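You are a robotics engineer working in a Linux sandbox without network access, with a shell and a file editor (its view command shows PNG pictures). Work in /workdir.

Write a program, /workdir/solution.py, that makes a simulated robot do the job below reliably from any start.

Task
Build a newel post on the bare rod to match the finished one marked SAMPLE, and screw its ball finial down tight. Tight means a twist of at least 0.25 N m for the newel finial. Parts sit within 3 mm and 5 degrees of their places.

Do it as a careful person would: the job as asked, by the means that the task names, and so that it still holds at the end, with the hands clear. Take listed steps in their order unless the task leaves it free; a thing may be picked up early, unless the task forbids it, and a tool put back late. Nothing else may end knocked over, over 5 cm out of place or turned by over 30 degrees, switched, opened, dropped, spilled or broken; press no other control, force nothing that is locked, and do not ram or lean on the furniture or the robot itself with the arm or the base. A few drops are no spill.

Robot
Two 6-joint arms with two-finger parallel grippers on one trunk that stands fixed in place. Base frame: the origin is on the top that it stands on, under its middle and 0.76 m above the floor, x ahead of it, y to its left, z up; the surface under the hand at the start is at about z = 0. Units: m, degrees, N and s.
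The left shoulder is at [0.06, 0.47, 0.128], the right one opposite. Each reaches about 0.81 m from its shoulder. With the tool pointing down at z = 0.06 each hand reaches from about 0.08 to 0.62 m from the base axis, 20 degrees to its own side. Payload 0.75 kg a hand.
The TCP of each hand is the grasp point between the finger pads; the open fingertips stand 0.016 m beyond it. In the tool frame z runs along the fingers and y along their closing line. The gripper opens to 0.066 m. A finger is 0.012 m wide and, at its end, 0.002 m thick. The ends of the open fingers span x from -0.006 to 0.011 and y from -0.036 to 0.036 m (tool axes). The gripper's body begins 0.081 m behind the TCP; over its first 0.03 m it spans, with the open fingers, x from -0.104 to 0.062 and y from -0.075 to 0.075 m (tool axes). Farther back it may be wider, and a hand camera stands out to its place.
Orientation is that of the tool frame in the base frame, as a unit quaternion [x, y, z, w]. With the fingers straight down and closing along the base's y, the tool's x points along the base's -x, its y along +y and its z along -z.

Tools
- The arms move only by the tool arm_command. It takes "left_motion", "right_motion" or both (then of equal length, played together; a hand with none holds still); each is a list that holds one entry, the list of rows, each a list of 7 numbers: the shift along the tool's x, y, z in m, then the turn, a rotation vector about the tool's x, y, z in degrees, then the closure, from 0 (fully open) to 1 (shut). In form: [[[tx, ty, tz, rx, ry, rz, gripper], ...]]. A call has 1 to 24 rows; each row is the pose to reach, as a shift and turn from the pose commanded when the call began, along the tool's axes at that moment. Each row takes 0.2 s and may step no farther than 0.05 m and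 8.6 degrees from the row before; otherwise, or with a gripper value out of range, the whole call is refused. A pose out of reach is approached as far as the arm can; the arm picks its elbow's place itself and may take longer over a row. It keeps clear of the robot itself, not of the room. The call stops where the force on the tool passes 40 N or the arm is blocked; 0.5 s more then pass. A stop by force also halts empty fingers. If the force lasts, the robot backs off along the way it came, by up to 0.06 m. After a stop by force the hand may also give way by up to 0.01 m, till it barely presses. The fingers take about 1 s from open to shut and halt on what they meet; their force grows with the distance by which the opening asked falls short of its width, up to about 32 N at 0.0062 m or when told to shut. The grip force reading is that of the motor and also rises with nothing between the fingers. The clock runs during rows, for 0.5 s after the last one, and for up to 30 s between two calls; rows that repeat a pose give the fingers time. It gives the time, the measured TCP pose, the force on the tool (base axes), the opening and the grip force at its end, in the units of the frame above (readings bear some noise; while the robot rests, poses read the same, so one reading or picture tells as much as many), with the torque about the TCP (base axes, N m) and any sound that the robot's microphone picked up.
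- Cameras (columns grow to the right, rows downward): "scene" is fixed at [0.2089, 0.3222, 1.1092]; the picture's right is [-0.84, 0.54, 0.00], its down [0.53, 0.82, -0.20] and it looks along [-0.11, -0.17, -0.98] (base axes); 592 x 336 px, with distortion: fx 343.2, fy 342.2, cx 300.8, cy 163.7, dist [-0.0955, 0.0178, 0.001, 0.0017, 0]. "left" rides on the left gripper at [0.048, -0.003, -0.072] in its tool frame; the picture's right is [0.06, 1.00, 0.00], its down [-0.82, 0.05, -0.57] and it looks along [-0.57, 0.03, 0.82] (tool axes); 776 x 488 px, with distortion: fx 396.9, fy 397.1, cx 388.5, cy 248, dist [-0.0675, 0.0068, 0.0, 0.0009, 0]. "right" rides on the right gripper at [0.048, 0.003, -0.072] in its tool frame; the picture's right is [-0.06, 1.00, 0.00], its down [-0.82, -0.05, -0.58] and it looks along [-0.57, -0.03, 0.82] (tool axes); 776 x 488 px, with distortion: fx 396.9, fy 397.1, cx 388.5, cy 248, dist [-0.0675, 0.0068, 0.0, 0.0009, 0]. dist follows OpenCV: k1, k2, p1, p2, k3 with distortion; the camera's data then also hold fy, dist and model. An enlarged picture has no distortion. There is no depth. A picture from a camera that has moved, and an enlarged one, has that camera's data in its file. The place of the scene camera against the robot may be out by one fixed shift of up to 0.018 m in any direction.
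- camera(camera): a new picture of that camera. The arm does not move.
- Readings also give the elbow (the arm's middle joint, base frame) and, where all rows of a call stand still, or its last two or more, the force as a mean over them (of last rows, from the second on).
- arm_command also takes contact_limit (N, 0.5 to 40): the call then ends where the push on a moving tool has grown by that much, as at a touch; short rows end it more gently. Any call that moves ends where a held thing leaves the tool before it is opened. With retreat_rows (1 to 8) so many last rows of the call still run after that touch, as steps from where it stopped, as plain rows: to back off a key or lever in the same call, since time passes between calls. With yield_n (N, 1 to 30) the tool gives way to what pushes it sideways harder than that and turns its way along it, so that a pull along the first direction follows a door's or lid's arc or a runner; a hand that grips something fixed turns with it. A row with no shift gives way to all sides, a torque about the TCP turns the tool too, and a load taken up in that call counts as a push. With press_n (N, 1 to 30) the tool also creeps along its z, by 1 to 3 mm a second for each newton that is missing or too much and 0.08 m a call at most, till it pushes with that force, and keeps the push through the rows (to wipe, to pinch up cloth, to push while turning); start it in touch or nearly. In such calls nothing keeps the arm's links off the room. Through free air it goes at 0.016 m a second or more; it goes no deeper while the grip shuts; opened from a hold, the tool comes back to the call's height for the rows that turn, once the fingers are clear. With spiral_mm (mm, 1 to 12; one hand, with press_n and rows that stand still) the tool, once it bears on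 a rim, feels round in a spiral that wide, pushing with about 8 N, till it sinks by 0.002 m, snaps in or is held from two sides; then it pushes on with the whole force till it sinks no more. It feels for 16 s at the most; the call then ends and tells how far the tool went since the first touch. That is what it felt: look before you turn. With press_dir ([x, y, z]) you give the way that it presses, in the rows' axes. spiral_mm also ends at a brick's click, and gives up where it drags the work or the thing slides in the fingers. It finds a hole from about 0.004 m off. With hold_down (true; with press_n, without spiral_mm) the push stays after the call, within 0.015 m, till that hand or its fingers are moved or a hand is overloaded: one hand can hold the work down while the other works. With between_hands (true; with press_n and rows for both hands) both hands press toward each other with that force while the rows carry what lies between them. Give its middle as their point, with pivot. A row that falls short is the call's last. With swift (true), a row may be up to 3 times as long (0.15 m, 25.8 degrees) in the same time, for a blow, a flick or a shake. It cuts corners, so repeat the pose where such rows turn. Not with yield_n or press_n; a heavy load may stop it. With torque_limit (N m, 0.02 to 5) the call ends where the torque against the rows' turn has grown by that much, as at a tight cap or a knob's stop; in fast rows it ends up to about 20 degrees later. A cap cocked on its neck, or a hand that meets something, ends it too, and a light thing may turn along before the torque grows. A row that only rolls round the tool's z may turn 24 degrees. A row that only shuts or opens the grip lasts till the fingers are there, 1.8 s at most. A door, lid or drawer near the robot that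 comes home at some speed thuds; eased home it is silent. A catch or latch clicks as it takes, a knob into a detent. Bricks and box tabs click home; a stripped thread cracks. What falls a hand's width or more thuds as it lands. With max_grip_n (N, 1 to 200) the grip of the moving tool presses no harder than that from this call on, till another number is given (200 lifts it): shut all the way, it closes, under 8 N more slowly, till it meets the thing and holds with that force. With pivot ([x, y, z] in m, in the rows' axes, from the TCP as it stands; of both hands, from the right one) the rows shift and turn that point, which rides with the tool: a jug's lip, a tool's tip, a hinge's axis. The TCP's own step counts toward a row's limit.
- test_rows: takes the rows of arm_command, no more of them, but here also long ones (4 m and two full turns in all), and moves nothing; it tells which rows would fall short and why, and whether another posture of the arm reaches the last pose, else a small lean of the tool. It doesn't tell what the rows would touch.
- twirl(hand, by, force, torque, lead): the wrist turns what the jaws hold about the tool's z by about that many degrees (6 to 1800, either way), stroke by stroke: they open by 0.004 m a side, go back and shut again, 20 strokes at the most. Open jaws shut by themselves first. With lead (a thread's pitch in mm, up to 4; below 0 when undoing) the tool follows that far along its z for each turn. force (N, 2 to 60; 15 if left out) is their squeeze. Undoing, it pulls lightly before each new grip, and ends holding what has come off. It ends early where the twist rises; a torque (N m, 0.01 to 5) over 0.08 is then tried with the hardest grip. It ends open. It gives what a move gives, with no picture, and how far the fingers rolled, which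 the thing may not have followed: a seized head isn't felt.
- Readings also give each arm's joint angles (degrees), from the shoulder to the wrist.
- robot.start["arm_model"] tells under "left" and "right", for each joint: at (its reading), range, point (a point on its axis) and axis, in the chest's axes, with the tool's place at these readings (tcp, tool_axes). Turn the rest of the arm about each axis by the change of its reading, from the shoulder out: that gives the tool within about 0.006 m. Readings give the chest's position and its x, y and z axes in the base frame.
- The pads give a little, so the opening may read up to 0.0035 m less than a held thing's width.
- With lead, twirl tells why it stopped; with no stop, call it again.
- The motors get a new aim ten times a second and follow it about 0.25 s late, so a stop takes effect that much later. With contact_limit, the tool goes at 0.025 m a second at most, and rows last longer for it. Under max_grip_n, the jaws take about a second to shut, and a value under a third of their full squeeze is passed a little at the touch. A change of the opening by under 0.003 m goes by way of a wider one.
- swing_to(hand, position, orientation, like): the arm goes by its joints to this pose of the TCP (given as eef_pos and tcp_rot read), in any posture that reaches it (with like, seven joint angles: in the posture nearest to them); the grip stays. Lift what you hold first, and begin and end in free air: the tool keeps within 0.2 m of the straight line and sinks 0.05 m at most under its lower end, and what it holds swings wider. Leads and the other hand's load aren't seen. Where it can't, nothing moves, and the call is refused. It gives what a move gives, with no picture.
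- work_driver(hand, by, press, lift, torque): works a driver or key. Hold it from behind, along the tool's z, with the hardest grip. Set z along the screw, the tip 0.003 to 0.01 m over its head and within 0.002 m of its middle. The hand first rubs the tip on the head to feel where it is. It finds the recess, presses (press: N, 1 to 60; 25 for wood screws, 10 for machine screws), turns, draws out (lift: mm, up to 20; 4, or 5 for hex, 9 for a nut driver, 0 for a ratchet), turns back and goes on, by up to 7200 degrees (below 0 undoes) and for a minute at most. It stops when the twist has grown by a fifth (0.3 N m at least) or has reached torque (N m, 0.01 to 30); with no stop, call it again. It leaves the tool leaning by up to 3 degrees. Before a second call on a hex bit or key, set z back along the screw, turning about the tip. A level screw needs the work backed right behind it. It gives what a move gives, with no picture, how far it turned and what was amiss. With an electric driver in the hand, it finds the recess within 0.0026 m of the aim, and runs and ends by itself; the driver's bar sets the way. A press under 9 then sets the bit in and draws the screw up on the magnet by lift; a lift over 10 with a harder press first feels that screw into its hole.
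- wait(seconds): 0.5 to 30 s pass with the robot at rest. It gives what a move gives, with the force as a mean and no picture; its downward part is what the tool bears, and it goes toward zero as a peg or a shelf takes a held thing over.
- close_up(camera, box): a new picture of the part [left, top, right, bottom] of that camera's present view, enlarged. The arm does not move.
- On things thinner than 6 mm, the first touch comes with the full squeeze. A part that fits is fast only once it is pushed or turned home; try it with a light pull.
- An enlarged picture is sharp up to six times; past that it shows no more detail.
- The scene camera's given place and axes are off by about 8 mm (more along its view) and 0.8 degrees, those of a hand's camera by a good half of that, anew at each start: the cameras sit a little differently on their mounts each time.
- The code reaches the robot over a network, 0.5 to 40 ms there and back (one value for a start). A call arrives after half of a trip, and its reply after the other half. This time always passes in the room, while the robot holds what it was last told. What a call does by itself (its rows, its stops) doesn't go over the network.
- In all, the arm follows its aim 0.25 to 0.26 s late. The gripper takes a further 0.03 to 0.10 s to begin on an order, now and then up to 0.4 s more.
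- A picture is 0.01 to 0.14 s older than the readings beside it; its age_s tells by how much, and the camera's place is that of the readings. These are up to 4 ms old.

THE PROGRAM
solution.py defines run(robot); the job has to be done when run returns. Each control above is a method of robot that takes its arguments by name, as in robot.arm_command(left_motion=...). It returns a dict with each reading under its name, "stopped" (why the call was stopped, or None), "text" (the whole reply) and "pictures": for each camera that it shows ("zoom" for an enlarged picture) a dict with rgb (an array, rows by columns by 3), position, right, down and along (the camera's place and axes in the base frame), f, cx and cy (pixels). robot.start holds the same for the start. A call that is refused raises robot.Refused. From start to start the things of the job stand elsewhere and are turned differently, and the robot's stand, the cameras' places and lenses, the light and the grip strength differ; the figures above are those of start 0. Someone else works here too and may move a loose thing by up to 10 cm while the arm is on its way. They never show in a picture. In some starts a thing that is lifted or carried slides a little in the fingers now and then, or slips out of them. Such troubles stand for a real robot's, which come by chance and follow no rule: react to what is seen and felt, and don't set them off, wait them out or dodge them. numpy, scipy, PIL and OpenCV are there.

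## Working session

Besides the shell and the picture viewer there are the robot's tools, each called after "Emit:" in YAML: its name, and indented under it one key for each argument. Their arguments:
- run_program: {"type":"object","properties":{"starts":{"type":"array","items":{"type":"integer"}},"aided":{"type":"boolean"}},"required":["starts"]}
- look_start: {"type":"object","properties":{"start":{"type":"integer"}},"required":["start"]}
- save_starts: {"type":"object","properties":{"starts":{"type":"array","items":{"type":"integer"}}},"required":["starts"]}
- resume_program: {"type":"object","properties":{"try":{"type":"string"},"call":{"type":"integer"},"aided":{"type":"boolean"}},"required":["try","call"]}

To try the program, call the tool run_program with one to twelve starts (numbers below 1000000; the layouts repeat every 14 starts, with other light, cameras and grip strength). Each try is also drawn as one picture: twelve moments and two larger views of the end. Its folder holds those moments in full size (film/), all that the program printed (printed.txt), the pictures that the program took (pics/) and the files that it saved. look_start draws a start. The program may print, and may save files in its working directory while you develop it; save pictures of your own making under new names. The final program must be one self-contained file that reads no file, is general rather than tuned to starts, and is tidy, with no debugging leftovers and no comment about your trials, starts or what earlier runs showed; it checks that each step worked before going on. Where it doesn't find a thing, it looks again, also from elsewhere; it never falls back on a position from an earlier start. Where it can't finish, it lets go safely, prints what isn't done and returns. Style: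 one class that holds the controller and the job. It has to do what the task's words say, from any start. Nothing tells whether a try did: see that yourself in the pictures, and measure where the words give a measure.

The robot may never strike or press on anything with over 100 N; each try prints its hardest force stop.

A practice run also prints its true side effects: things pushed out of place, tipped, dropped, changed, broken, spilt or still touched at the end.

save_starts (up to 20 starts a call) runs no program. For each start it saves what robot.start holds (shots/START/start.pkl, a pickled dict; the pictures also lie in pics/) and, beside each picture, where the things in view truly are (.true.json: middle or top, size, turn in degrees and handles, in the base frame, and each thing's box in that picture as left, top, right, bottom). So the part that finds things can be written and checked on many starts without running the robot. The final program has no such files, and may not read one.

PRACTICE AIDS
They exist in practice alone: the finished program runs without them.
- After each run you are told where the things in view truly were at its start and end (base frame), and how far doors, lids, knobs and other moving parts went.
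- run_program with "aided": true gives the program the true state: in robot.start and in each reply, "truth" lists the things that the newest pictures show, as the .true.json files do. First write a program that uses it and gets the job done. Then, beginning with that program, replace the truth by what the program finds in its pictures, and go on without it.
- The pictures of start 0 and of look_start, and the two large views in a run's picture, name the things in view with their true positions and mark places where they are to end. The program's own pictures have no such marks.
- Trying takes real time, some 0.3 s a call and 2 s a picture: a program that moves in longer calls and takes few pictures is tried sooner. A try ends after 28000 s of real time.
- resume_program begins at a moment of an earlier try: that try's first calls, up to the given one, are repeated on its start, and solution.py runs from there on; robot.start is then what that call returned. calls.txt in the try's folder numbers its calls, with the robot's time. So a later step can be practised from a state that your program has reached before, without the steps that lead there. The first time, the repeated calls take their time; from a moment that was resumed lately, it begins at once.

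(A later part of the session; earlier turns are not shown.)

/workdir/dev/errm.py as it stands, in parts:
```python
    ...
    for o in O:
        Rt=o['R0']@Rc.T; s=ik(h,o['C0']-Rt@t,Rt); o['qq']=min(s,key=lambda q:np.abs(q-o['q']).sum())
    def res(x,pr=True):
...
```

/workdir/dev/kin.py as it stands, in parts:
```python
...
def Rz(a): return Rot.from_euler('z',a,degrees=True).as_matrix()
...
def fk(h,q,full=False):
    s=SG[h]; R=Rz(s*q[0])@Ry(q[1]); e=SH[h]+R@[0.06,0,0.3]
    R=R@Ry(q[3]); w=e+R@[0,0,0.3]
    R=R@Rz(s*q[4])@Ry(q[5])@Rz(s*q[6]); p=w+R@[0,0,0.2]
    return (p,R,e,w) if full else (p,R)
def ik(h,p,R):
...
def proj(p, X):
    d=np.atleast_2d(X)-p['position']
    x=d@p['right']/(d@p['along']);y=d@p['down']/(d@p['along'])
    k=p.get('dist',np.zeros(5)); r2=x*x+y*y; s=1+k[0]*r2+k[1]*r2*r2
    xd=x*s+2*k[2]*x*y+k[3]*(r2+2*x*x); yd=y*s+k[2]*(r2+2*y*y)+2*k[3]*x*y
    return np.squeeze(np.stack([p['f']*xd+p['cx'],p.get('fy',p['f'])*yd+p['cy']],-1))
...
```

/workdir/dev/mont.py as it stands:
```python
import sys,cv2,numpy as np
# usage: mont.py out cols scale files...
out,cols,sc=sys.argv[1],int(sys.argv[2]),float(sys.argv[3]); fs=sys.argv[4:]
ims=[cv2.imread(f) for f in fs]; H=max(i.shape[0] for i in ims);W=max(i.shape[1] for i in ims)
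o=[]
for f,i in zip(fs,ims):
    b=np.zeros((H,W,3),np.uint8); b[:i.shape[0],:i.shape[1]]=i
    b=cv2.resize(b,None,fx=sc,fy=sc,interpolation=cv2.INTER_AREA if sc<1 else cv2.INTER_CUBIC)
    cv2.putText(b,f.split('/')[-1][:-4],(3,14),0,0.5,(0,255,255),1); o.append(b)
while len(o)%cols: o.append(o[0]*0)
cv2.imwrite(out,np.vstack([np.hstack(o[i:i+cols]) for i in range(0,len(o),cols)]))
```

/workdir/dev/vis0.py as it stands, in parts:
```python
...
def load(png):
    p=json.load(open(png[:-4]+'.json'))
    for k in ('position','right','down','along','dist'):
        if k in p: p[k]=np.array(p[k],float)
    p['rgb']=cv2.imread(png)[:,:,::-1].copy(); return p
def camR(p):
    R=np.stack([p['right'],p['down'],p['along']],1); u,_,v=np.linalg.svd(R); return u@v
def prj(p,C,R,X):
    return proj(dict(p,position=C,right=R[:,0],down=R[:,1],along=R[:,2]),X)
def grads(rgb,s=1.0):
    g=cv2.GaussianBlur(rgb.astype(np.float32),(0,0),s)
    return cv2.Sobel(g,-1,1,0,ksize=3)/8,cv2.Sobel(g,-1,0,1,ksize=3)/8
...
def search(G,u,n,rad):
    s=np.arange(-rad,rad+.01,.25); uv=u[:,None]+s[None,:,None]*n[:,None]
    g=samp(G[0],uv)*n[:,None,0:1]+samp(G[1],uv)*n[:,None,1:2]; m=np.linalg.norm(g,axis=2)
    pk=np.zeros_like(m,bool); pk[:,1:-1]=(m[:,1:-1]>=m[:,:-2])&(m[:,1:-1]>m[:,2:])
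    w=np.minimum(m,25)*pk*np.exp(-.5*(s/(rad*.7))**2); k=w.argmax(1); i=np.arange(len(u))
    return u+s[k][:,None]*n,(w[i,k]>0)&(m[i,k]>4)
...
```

View /workdir/v.png

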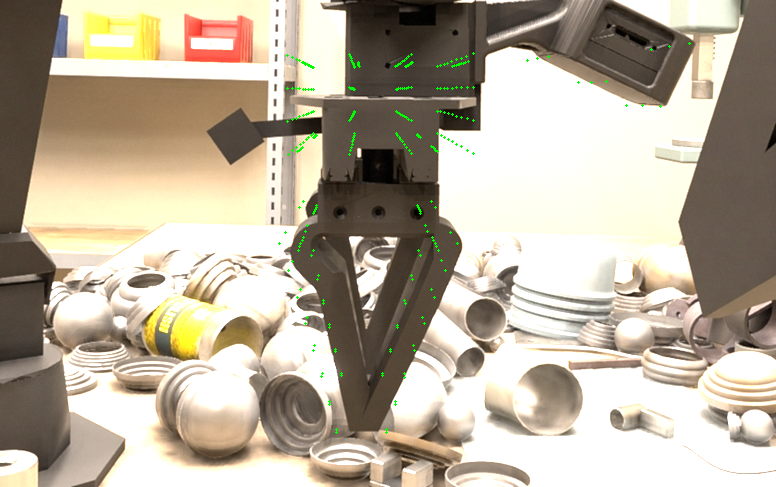

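Emit:
run_program:
  starts: [4]
  aided: true

```text
start 4: the program ran to its end; ended at 67 s after 66 calls; force stops 0; side effects: none; picture: runs/007_start4/film.png
truly, at the start (base frame, m): newel foot plate middle [0.132, -0.032, 0.118], turned -88.0 degrees; newel foot cover middle [0.095, 0.136, 0.026], turned -83.0 degrees; newel tube middle [0.143, 0.303, 0.043], turned -83.0 degrees; newel collar middle [0.014, 0.286, 0.023], turned -83.0 degrees; newel urn middle [0.154, 0.219, 0.045], turned -83.0 degrees; newel bead middle [0.07, 0.228, 0.038], turned -83.0 degrees; newel neck ring middle [0.015, 0.166, 0.023], turned -83.0 degrees; newel finial middle [0.175, 0.136, 0.045], turned -83.0 degrees; gear wheel middle [0.512, -0.521, 0.04], turned -90.0 degrees; cement flake middle [0.394, -0.38, 0.002], turned 29.0 degrees; cement flake middle [0.458, -0.39, 0.002], turned 71.0 degrees; cement flake middle [0.448, -0.354, 0.002], turned 48.0 degrees; cement flake middle [0.482, -0.376, 0.002], turned -57.0 degrees; cement flake middle [0.487, -0.335, 0.002], turned 35.0 degrees; stained base cover middle [0.394, 0.487, 0.014], turned -32.0 degrees; wire end middle [0.461, -0.314, 0.001], turned -47.0 degrees
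truly, at the end (base frame, m): newel foot plate middle [0.132, -0.032, 0.118], turned -88.0 degrees; newel foot cover middle [0.066, 0.127, 0.026], turned -81.0 degrees; newel tube middle [0.143, 0.303, 0.043], turned -83.0 degrees; newel collar middle [0.014, 0.286, 0.023], turned -83.0 degrees; newel urn middle [0.154, 0.219, 0.045], turned -83.0 degrees; newel bead middle [0.07, 0.228, 0.038], turned -83.0 degrees; newel neck ring middle [0.015, 0.166, 0.023], turned -83.0 degrees; newel finial middle [0.175, 0.136, 0.045], turned -83.0 degrees; newel parts board middle [0.085, 0.21, 0.008], turned -83.0 degrees; stone chip middle [0.309, 0.058, 0.005], turned -160.0 degrees; sheet offcut middle [0.252, 0.302, 0.001], turned -90.0 degrees; stone chip middle [0.29, 0.278, 0.005], turned -32.0 degrees; gear wheel middle [0.512, -0.521, 0.04], turned -90.0 degrees; stone chip middle [0.308, -0.005, 0.003], turned -125.0 degrees; cement flake middle [0.394, -0.38, 0.002], turned 29.0 degrees; cement flake middle [0.458, -0.39, 0.002], turned 71.0 degrees
swing 2.0 [ 0.9  3.7 -5.5] [ 0.7 -0.2 -0.1] [-5.2, 9.3, -2.9]
w 3.0 [ 0.9  1.4 -6.1] [0.9 0.1 0. ] [-1.9, 4.2, -0.4]
w 4.0 [ 0.9  1.3 -6.1] [0.9 0.1 0. ] [-1.5, 5.5, -0.6]
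w 5.0 [ 0.9  1.2 -6.1] [0.9 0.1 0. ] [-0.6, 4.2, 0.5]
w 6.1 [ 0.9  1.1 -6.1] [0.9 0.1 0. ] [-1.2, 3.7, 0.2]
(0, 0, -0.05) 7.4 [ 0.6  0.6 -0. ] [ 0.4 -0.2 -0.3] [1.0, -1.3, 5.9]
   w 8.4 [ 0.6  0.8 -0.8] [ 0.4 -0.1 -0.2] [0.6, -1.4, 5.8]
   w 9.5 [ 0.6  0.9 -1.2] [ 0.4 -0.1 -0.2] [0.2, -0.7, 4.6]
   w 10.5 [ 0.4  0.8 -1.6] [ 0.5 -0.1 -0.2] [0.6, 0.1, 4.1]
(0, -0.04, 0) 11.6 [-0.6  4.8 -7.7] [ 0.9  0.4 -0.1] [-7.0, 12.4, -3.9]
   w 12.6 [-0.7  3.5 -7.8] [ 0.9  0.3 -0.2] [-6.3, 12.0, -3.0]
   w 13.7 [-0.6  3.3 -7.6] [ 0.9  0.3 -0.2] [-4.7, 10.6, -3.3]
   w 14.7 [-0.5  3.1 -7.5] [ 0.8  0.3 -0.1] [-5.6, 10.3, -2.6]
(0.002, 0, 0) 15.4 [-1.9  2.2 -6.7] [ 0.7  0.2 -0.1] [-8.2, 12.8, -4.9]
   w 16.5 [-1.6  2.  -6.5] [ 0.7  0.2 -0.1] [-7.7, 10.4, -4.5]
   w 17.5 [-1.5  1.9 -6.4] [ 0.7  0.1 -0.2] [-7.6, 10.3, -4.4]
   w 18.5 [-1.4  1.8 -6.2] [ 0.7  0.2 -0.1] [-6.5, 9.4, -3.4]
(0.002, 0, 0) 19.2 [-1.9  1.9 -6.6] [ 0.8  0.2 -0.1] [-8.8, 11.9, -4.1]
   w 20.3 [-1.7  1.8 -6.4] [0.7 0.2 0. ] [-9.1, 11.4, -4.2]
   w 21.3 [-1.5  1.7 -6.2] [ 0.7  0.2 -0.1] [-7.9, 10.2, -4.2]
   w 22.3 [-1.4  1.6 -6.1] [ 0.7  0.2 -0.1] [-7.8, 8.9, -3.4]
(-0.002, 0, 0) 23.1 [ 0.6  1.5 -6.1] [ 0.7  0.2 -0.1] [-1.8, 4.5, 0.6]
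   w 24.1 [ 0.5  1.5 -6.2] [ 0.7  0.2 -0.1] [-1.9, 3.1, -0.3]
   w 25.1 [ 0.5  1.4 -6.3] [ 0.7  0.2 -0.1] [-1.4, 3.6, 0.9]
   w 26.1 [ 0.5  1.4 -6.3] [ 0.7  0.2 -0.1] [-1.5, 3.0, 0.4]
(0, 0.002, 0) 26.9 [ 0.5 -0.6 -6.5] [0.7 0.2 0.1] [1.2, -2.5, 1.9]
   w 27.9 [ 0.5 -0.6 -6.7] [0.7 0.2 0. ] [0.5, -2.1, 2.1]
   w 28.9 [ 0.5 -0.5 -6.8] [ 0.8  0.2 -0. ] [0.1, -1.9, 2.3]
   w 30.0 [ 0.5 -0.4 -7. ] [ 0.8  0.2 -0. ] [0.6, -2.4, 2.1]
(0, 0, 0.002) 30.7 [ 0.5 -0.3 -9.1] [ 0.8  0.2 -0. ] [-3.9, 4.0, -3.1]
   w 31.7 [ 0.5 -0.3 -9. ] [ 0.8  0.2 -0. ] [-3.4, 3.3, -2.2]
   w 32.8 [ 0.6 -0.3 -8.9] [ 0.8  0.2 -0. ] [-2.2, 3.6, -2.3]
   w 33.8 [ 0.6 -0.3 -8.9] [ 0.8  0.2 -0. ] [-2.9, 2.9, -2.0]
(0, 0, 0.05) 35.1 [  0.9  -0.5 -13.5] [1.3 0.7 0.1] [-5.1, 7.2, -6.8]
   w 36.1 [  0.9  -0.5 -13. ] [1.3 0.7 0. ] [-4.8, 7.3, -7.6]
   w 37.2 [  1.2  -0.7 -12.6] [1.3 0.6 0. ] [-4.3, 6.3, -7.0]
   w 38.2 [  1.2  -0.8 -12.3] [1.2 0.6 0.1] [-3.3, 5.9, -5.2]
```

```bash
cd /workdir; python3 dev/mont.py v.png 2 1 $(ls runs/007_start4/pics/*.png | grep -v 000_); grep -o '"name": "newel parts board[^}]*}' -r runs/007_start4/pics shots | head -2;  python3 -c "
import pickle
for l in pickle.load(open('runs/007_start4/log.pkl','rb')):
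    for t in l[2].get('truth') or []:
        if 'board' in t['name']: b=t
print(b)"
```

```text
{'name': 'newel parts board', 'centre': [0.085, 0.21, 0.008], 'size': [0.25, 0.23, 0.015], 'yaw': -83.0, 'tilt': 0, 'foot_top_z': [0.0, 0.015]}
```

View /workdir/v.png

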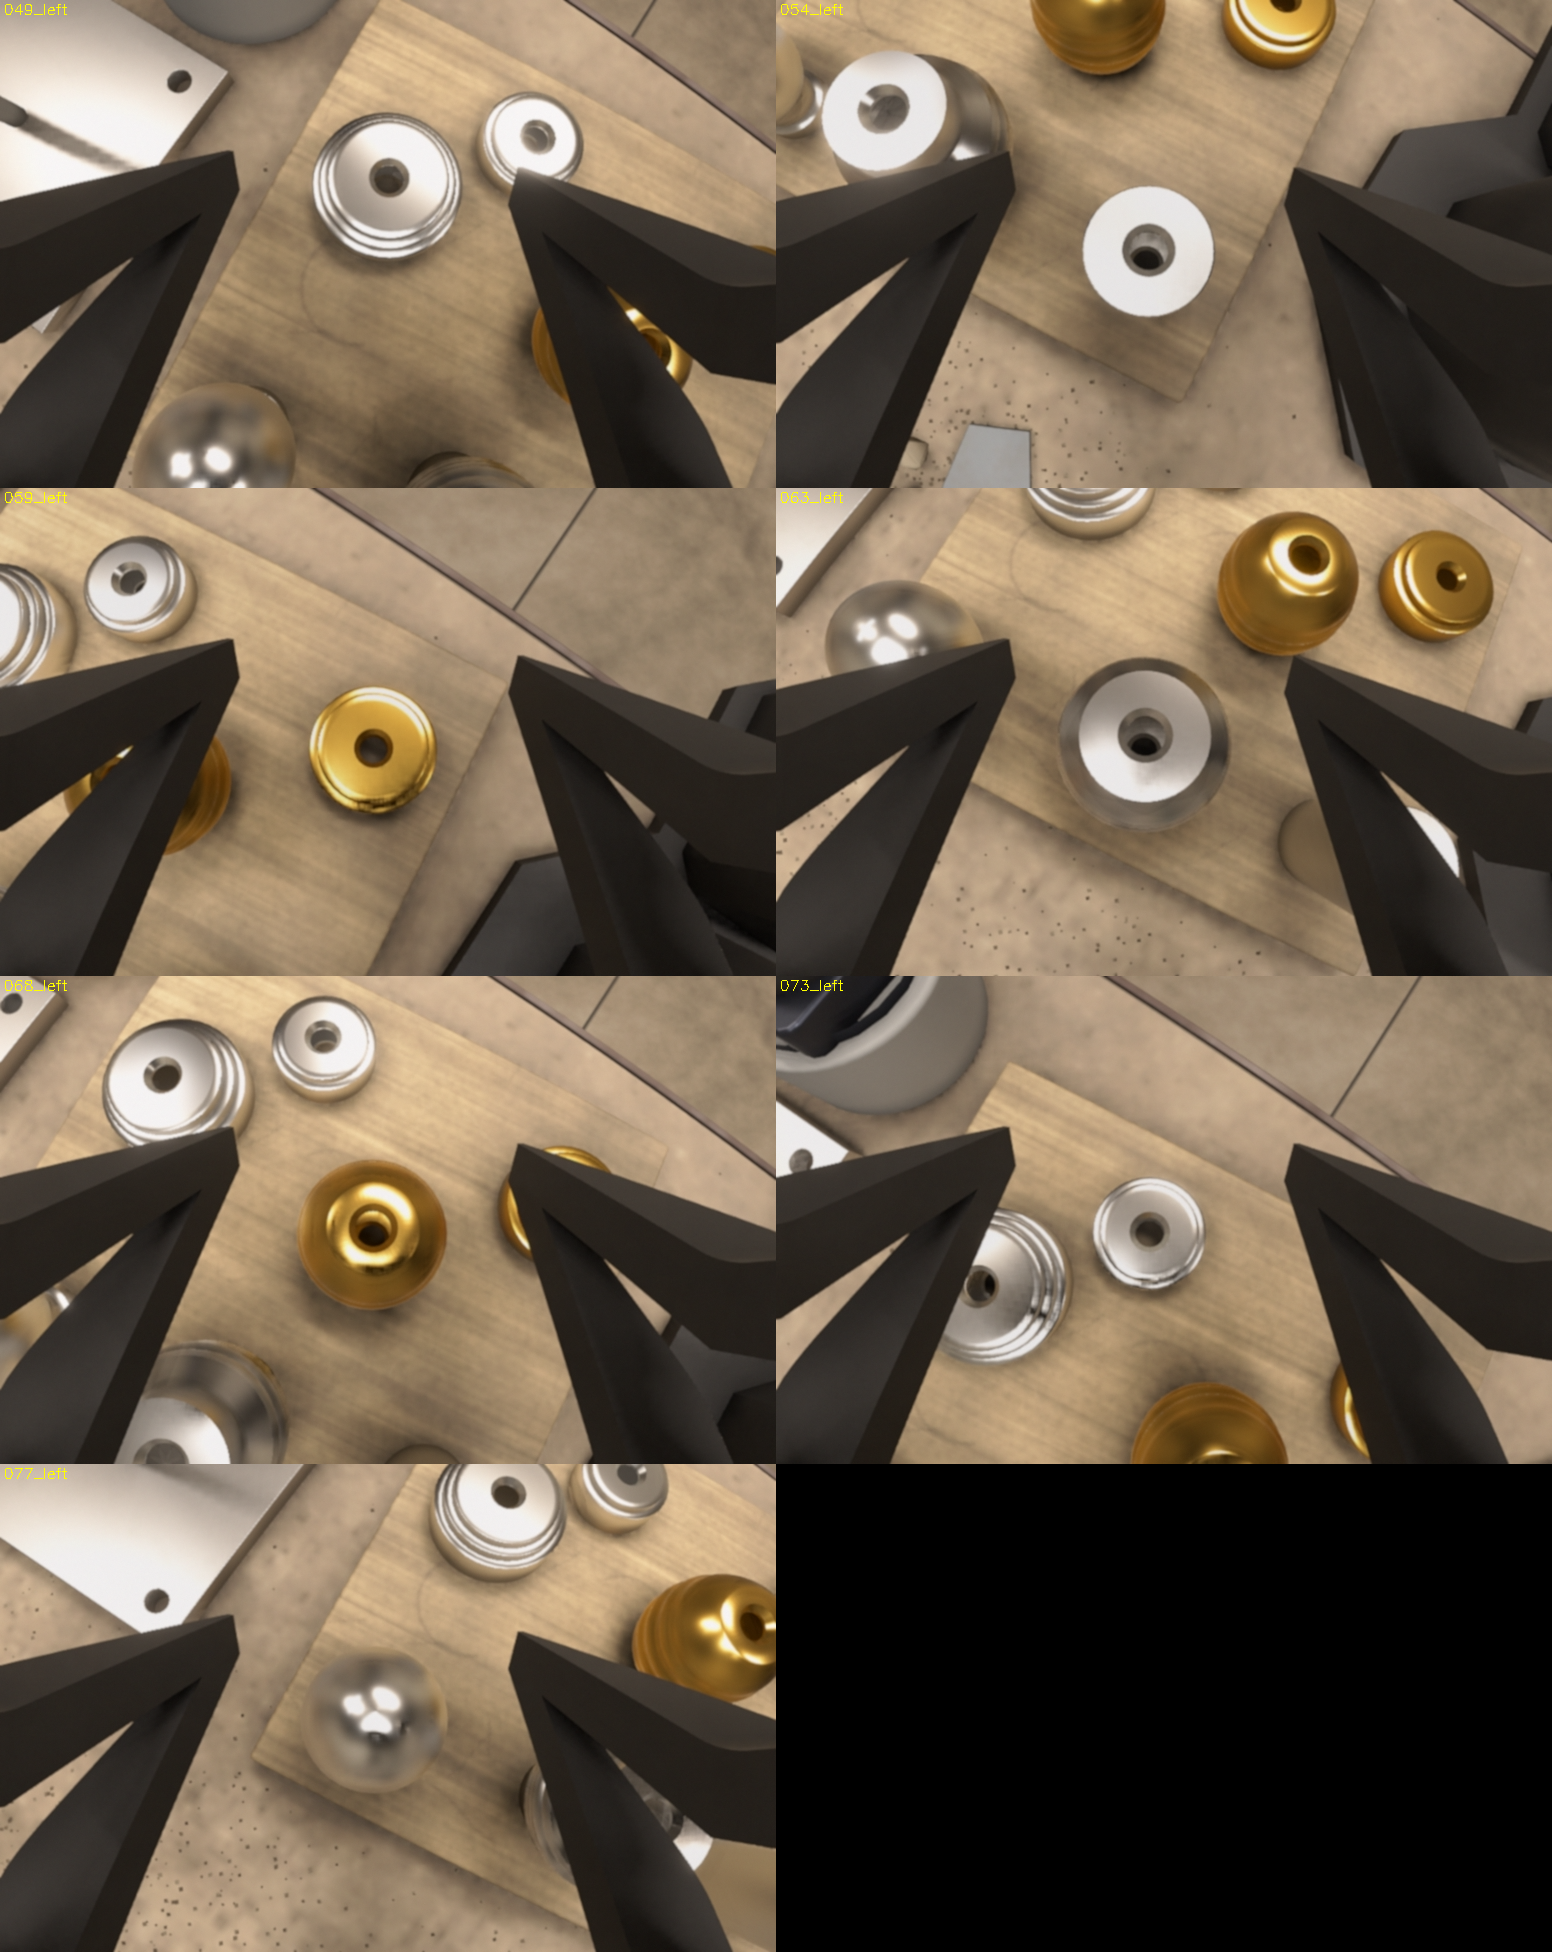

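```bash
cd /workdir
python3 - <<'EOF'
import sys; sys.path.insert(0,'/workdir/dev')
from vis0 import *
np.set_printoptions(precision=1,suppress=True,linewidth=170)
ims=[]
for s in range(14):
  d=pickle.load(open(f'/workdir/shots/{s}/start.pkl','rb'))
  for h in ('left','right'):
    p=d['pictures'][h]; P=np.array(d[h+'_eef_pos']);R=Rot.from_quat(d[h+'_tcp_rot']).as_matrix()
    if s<5: print(s,h,R.T@(p['position']-P)*1000,Rot.from_matrix(R.T@camR(p)).as_euler('xyz',degrees=True),p['f'],p['cx'],p['cy'],p['dist'][0])
    X=np.array([(x,y,.016) for x in (-.006,.006) for y in (-.033,.033,-.035,.035)])
    u=proj(p,X@R.T+P)
    if h=='right' and s in (0,1,2,3,5,7):
        im=cv2.resize(cv2.convertScaleAbs(p['rgb'][110:260,180:620,::-1],alpha=1.6),None,fx=1.7,fy=1.7)
        for a in u: cv2.circle(im,(int((a[0]-180+.5)*1.7),int((a[1]-110+.5)*1.7)),2,(0,255,0),-1)
        ims.append(im)
cv2.imwrite('v.png',np.vstack([np.hstack(ims[i:i+2]) for i in (0,2,4)]))
EOF
```

```text
0 left [ 47.   -3.9 -71.4] [-35.    0.   86.5] 396.9 388.5 248.0 -0.0675
0 right [ 47.6   2.5 -71.8] [-35.    0.1  93.3] 396.9 388.5 248.0 -0.0675
1 left [ 46.6  -2.  -71.3] [-35.1  -0.1  86.6] 396.9 388.5 248.0 -0.0675
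1 right [ 47.1   3.  -71.8] [-35.    0.   93.5] 396.9 388.5 248.0 -0.0675
2 left [ 47.1  -1.3 -71.2] [-35.1   0.1  86.6] 396.9 388.5 248.0 -0.0675
2 right [ 47.3   3.  -71.9] [-35.    0.1  93.4] 396.9 388.5 248.0 -0.0675
3 left [ 48.6  -2.8 -71.7] [-35.1  -0.   86.6] 396.9 388.5 248.0 -0.0675
3 right [ 47.8   2.9 -71.9] [-35.1   0.1  93.4] 396.9 388.5 248.0 -0.0675
4 left [ 49.3  -2.7 -71.4] [-35.1   0.   86.5] 396.9 388.5 248.0 -0.0675
4 right [ 47.9   3.  -72.1] [-35.   -0.   93.4] 396.9 388.5 248.0 -0.0675
```

View /workdir/v.png

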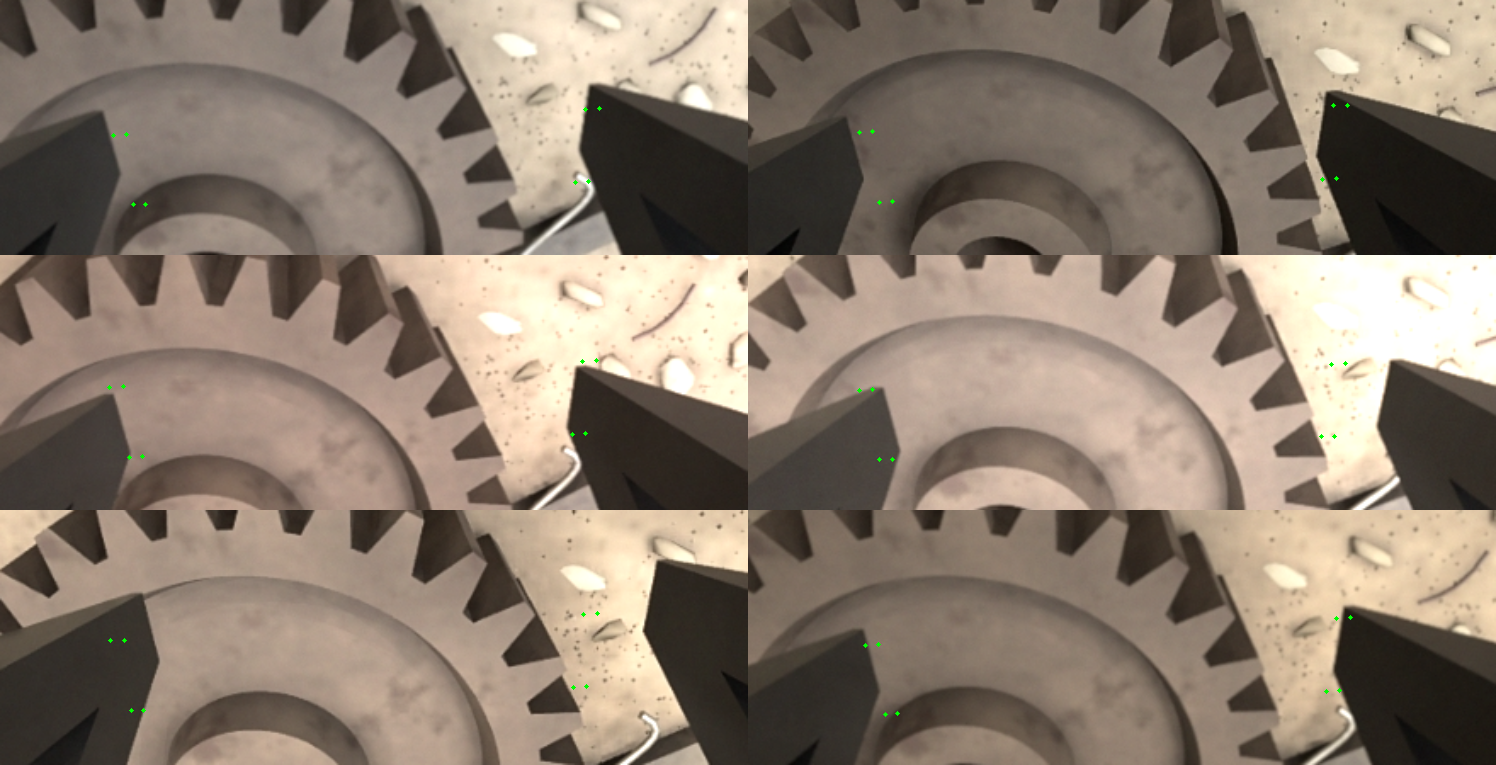

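```bash
cd /workdir; cat > dev/fing.py <<'EOF'
import sys; sys.path.insert(0,'/workdir/dev')
from vis0 import *
np.set_printoptions(precision=4,suppress=True,linewidth=170)
def fitline(G,a,b):
    a=np.array(a,float);b=np.array(b,float)
    for rad in (6,3,2):
        t=np.linspace(.15,.85,30)[:,None]; u=a+t*(b-a); d=(b-a)/np.linalg.norm(b-a); n=np.tile([d[1],-d[0]],(30,1))
        q,ok=search(G,u,n,rad); vx,vy,x0,y0=cv2.fitLine(q[ok].astype(np.float32),cv2.DIST_HUBER,0,.01,.01).ravel()
        o=np.array([x0,y0]);v=np.array([vx,vy]); a=o+v*((a-o)@v); b=o+v*((b-o)@v)
    return a,b
def isect(l,m):
    h=lambda l:np.cross([*l[0],1],[*l[1],1]); x=np.cross(h(l),h(m)); return x[:2]/x[2]
for run,h,c in (('006_start4','left',[(231,152),(239,188),(520,168),(509,204)]),('006_start4','right',[(262,176),(271,211),(551,158),(544,195)]),('006_start7','right',[(248,181),(258,216),(531,167),(525,204)])):
    fs=[f for f in sorted(glob.glob(f'runs/{run}/pics/*{h}.png')) if '000_' not in f]; P=[load(f) for f in fs]; p=P[0]
    im=np.percentile([x['rgb'] for x in P],70,axis=0); G=grads(im); c=np.array(c,float)
    rol=-3.45 if h=='left' else 3.45
    Rc=Rot.from_euler('xyz',[-35,0,90+rol],degrees=True).as_matrix(); Q=Rz(-rol)[:2,:2]
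    pts=[]
    for A,B,s in ((c[0],c[1],-1),(c[2],c[3],1)):
        tip=fitline(G,A,B); top=fitline(G,A,A+Q@[s*80,22]); low=fitline(G,B,B+Q@[s*28,80])
        pts+=[isect(tip,top),isect(tip,low),top[1],low[1]]
    pts=np.array(pts)
    def res(x):
        X=np.array([(-.006,-.0332,.016),(x[3],-.0332,.016),(-.006,.0332,.016),(x[3],.0332,.016)])
        X[:,1]+=np.array([-x[4],0,x[4],0])
        return (prj(p,x[:3],Rc@Rz(x[5]),X)-pts[[0,1,4,5]]).ravel()
    r=least_squares(res,[.048,0,-.072,.006,0,0],x_scale=[.001]*5+[1]); print(run,h,r.x,np.abs(r.fun).max())
    K=np.array([[p['f'],0,p['cx']],[0,p['fy'],p['cy']],[0,0,1]])
    rays=np.c_[cv2.undistortPoints(pts[:,None],K,p['dist'])[:,0],np.ones(8)]@(Rc@Rz(r.x[5])).T; C=r.x[:3]
    for k in (2,6): print('  top',C+rays[k]*(-0.010-C[2])/rays[k][2])
    for k in (3,7): print('  low',C+rays[k]*(-0.006-C[2])/rays[k][2])
EOF
python3 dev/fing.py; sed -i "s/Rt=o\['R0'\]@Rc.T; s=ik(h,o\['C0'\]-Rt@t,Rt)/Rt=o['R0']@Rc.T; s=ik(h,np.array(o['r'][h+'_eef_pos']),Rt)/" dev/errm.py; python3 dev/errm.py runs/006_start4 runs/006_start7 | grep -v '\] \['
```

```text
006_start4 left [ 0.0292  0.0007 -0.0709 -0.0163  0.0001 -0.106 ] 0.04509323688267841
  top [ 0.0008 -0.0379 -0.01  ]
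  top [ 0.0006  0.0391 -0.01  ]
  low [-0.0231 -0.0346 -0.006 ]
  low [-0.0239  0.0353 -0.006 ]
006_start4 right [ 0.0301 -0.0014 -0.0691 -0.0165  0.      0.0618] 0.21359614671041527
  top [ 0.001  -0.0384 -0.01  ]
  top [ 0.0012  0.0372 -0.01  ]
  low [-0.0235 -0.035  -0.006 ]
  low [-0.0227  0.0344 -0.006 ]
006_start7 right [ 0.0319  0.0029 -0.0695 -0.0164  0.     -0.5584] 0.1845324511213562
  top [ 0.0013 -0.0375 -0.01  ]
  top [ 0.0014  0.0385 -0.01  ]
  low [-0.0234 -0.0349 -0.006 ]
  low [-0.0231  0.0349 -0.006 ]
[ 0.6   1.   -0.14 -0.39 -1.37  1.52 -2.96  3.99 -2.16 -0.28 -0.11 -0.18  0.15 -0.33 -0.46]
rms [1.57 1.13 1.07 0.27 0.25 0.2 ]
[ 1.4   0.18 -0.28 -2.67 -1.02 -2.93 -3.04 -5.24  2.6   0.32  0.18  0.15  0.04 -0.02  0.18]
rms [0.31 1.14 0.76 0.2  0.06 0.13]
[ 0.87  0.1  -0.23 -2.31 -0.79 -4.94  0.5   3.2  -5.    0.18  0.58  0.46  0.06 -0.15 -0.17]
rms [2.51 1.37 1.49 0.3  0.42 0.12]
[ 0.3  -0.58  0.72  0.91 -1.5  -1.9  -1.67 -1.13  2.36  0.39  0.25  0.15  0.05  0.05  0.19]
rms [0.16 0.9  0.75 0.17 0.04 0.05]
```

```bash
cd /workdir
cat > dev/lag.py <<'EOF'
import sys; sys.path.insert(0,'/workdir/dev')
from vis0 import *
np.set_printoptions(precision=2,suppress=True,linewidth=170)
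J=[0,1,3,4,5,6]
def jac(h,q):
    p,R=fk(h,q); o=[]
    for j in J:
        d=q.copy(); d[j]+=1e-3; p2,R2=fk(h,d); o.append(np.r_[p2-p,Rot.from_matrix(R2@R.T).as_rotvec()]/np.radians(1e-3))
    return np.array(o).T
for run in sys.argv[1:]:
  log=pickle.load(open(run+'/log.pkl','rb'))
  for h in ('left','right'):
    rows=[];prev=None
    for name,k,r,_ in log:
        if name=='swing_to' and k['hand']==h: P=np.array(k['position']);R=Rot.from_quat(k['orientation']).as_matrix()
        elif name=='arm_command' and h+'_motion' in k:
            x=k[h+'_motion'][0][-1]; P=P+R@x[:3]; R=R@Rot.from_rotvec(x[3:6],degrees=True).as_matrix()
        else: continue
        q=np.array(r[h+'_joint angles']); s=ik(h,P,R)
        if not s: continue
        c=min(s,key=lambda a:np.abs(a-q).sum())
        tau=jac(h,q).T@np.r_[r[h+'_contact_force'],r[h+'_moment']]
        if prev is not None and name=='arm_command': rows.append(np.r_[(c-q)[J],(q-prev)[J],tau,q[J]])
        prev=q
    A=np.array(rows)
    if len(A)<5: continue
    print(run,h)
    for j in range(6):
        up=A[:,6+j]>.5;dn=A[:,6+j]<-.5; m=np.polyfit(A[:,j],A[:,12+j],1)
        print('  j',j,'up %.2f+-%.2f dn %.2f+-%.2f'%(A[up,j].mean(),A[up,j].std(),A[dn,j].mean(),A[dn,j].std()),'tau up %.2f dn %.2f'%(A[up,12+j].mean(),A[dn,12+j].mean()),'k',m,'res deg %.2f'%(np.std(A[:,12+j]-np.polyval(m,A[:,j]))/abs(m[0])))
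EOF
python3 dev/lag.py runs/006_start4 runs/006_start7 2>/dev/null
```

```text
runs/006_start4 left
  j 0 up 0.27+-0.17 dn -0.23+-0.19 tau up -0.43 dn 0.44 k [-2.03 -0.  ] res deg 0.79
  j 1 up 0.00+-0.31 dn -2.27+-0.23 tau up 0.44 dn 0.75 k [-0.21  0.28] res deg 5.07
  j 2 up 0.14+-0.41 dn -1.09+-0.45 tau up -2.80 dn 3.72 k [-3.86 -1.41] res deg 0.48
  j 3 up 0.44+-0.31 dn -0.20+-0.22 tau up 0.03 dn -0.18 k [-0.12 -0.08] res deg 4.85
  j 4 up 0.51+-0.20 dn -0.39+-0.30 tau up 2.01 dn -1.34 k [3.13 0.09] res deg 0.58
  j 5 up 0.42+-0.21 dn -0.09+-0.27 tau up -0.03 dn 0.02 k [-0.04  0.  ] res deg 1.11
runs/006_start4 right
  j 0 up 0.26+-0.08 dn -0.17+-0.08 tau up -0.25 dn 0.15 k [-0.97 -0.  ] res deg 0.17
  j 1 up -0.04+-0.02 dn -2.15+-0.22 tau up 0.53 dn -0.12 k [0.28 0.43] res deg 2.97
  j 2 up 0.23+-0.19 dn -1.06+-0.17 tau up -2.93 dn 4.23 k [-4.95 -1.63] res deg 0.31
  j 3 up 0.16+-0.10 dn -0.06+-0.05 tau up -0.14 dn 0.00 k [-0.68 -0.04] res deg 0.14
  j 4 up 0.27+-0.32 dn -0.28+-0.23 tau up 0.95 dn -2.34 k [ 4.13 -0.77] res deg 0.31
  j 5 up 0.55+-0.10 dn -0.34+-0.09 tau up -0.02 dn 0.04 k [-0.07  0.02] res deg 0.37
runs/006_start7 left
  j 0 up 0.22+-0.17 dn -0.25+-0.17 tau up 0.09 dn 0.37 k [-0.8   0.12] res deg 2.20
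  j 1 up -0.22+-0.19 dn -2.27+-0.28 tau up 0.35 dn 0.51 k [-0.08  0.31] res deg 14.22
  j 2 up 0.31+-0.39 dn -0.84+-0.38 tau up -3.40 dn 3.89 k [-4.56 -1.  ] res deg 0.43
  j 3 up 0.46+-0.29 dn -0.14+-0.16 tau up 0.00 dn -0.27 k [-0.05 -0.08] res deg 13.50
  j 4 up 0.30+-0.19 dn -0.38+-0.36 tau up 2.27 dn -1.43 k [2.71 0.37] res deg 0.88
  j 5 up 0.33+-0.33 dn -0.23+-0.20 tau up -0.03 dn 0.02 k [-0.02 -0.  ] res deg 2.04
runs/006_start7 right
  j 0 up 0.22+-0.11 dn -0.17+-0.20 tau up -0.23 dn 0.36 k [-1.18  0.08] res deg 0.24
  j 1 up -0.02+-0.29 dn -2.23+-0.13 tau up 1.60 dn -0.67 k [0.98 1.41] res deg 0.47
  j 2 up 0.06+-0.32 dn -1.51+-0.04 tau up -4.53 dn 4.66 k [-5.01 -3.24] res deg 0.51
  j 3 up 0.16+-0.16 dn -0.20+-0.24 tau up -0.11 dn 0.05 k [-0.16 -0.05] res deg 1.12
  j 4 up 0.50+-0.23 dn -0.24+-0.25 tau up 1.25 dn -2.86 k [ 4.17 -1.45] res deg 0.49
  j 5 up 0.52+-0.17 dn -0.35+-0.15 tau up -0.00 dn 0.04 k [-0.04  0.02] res deg 0.91
```

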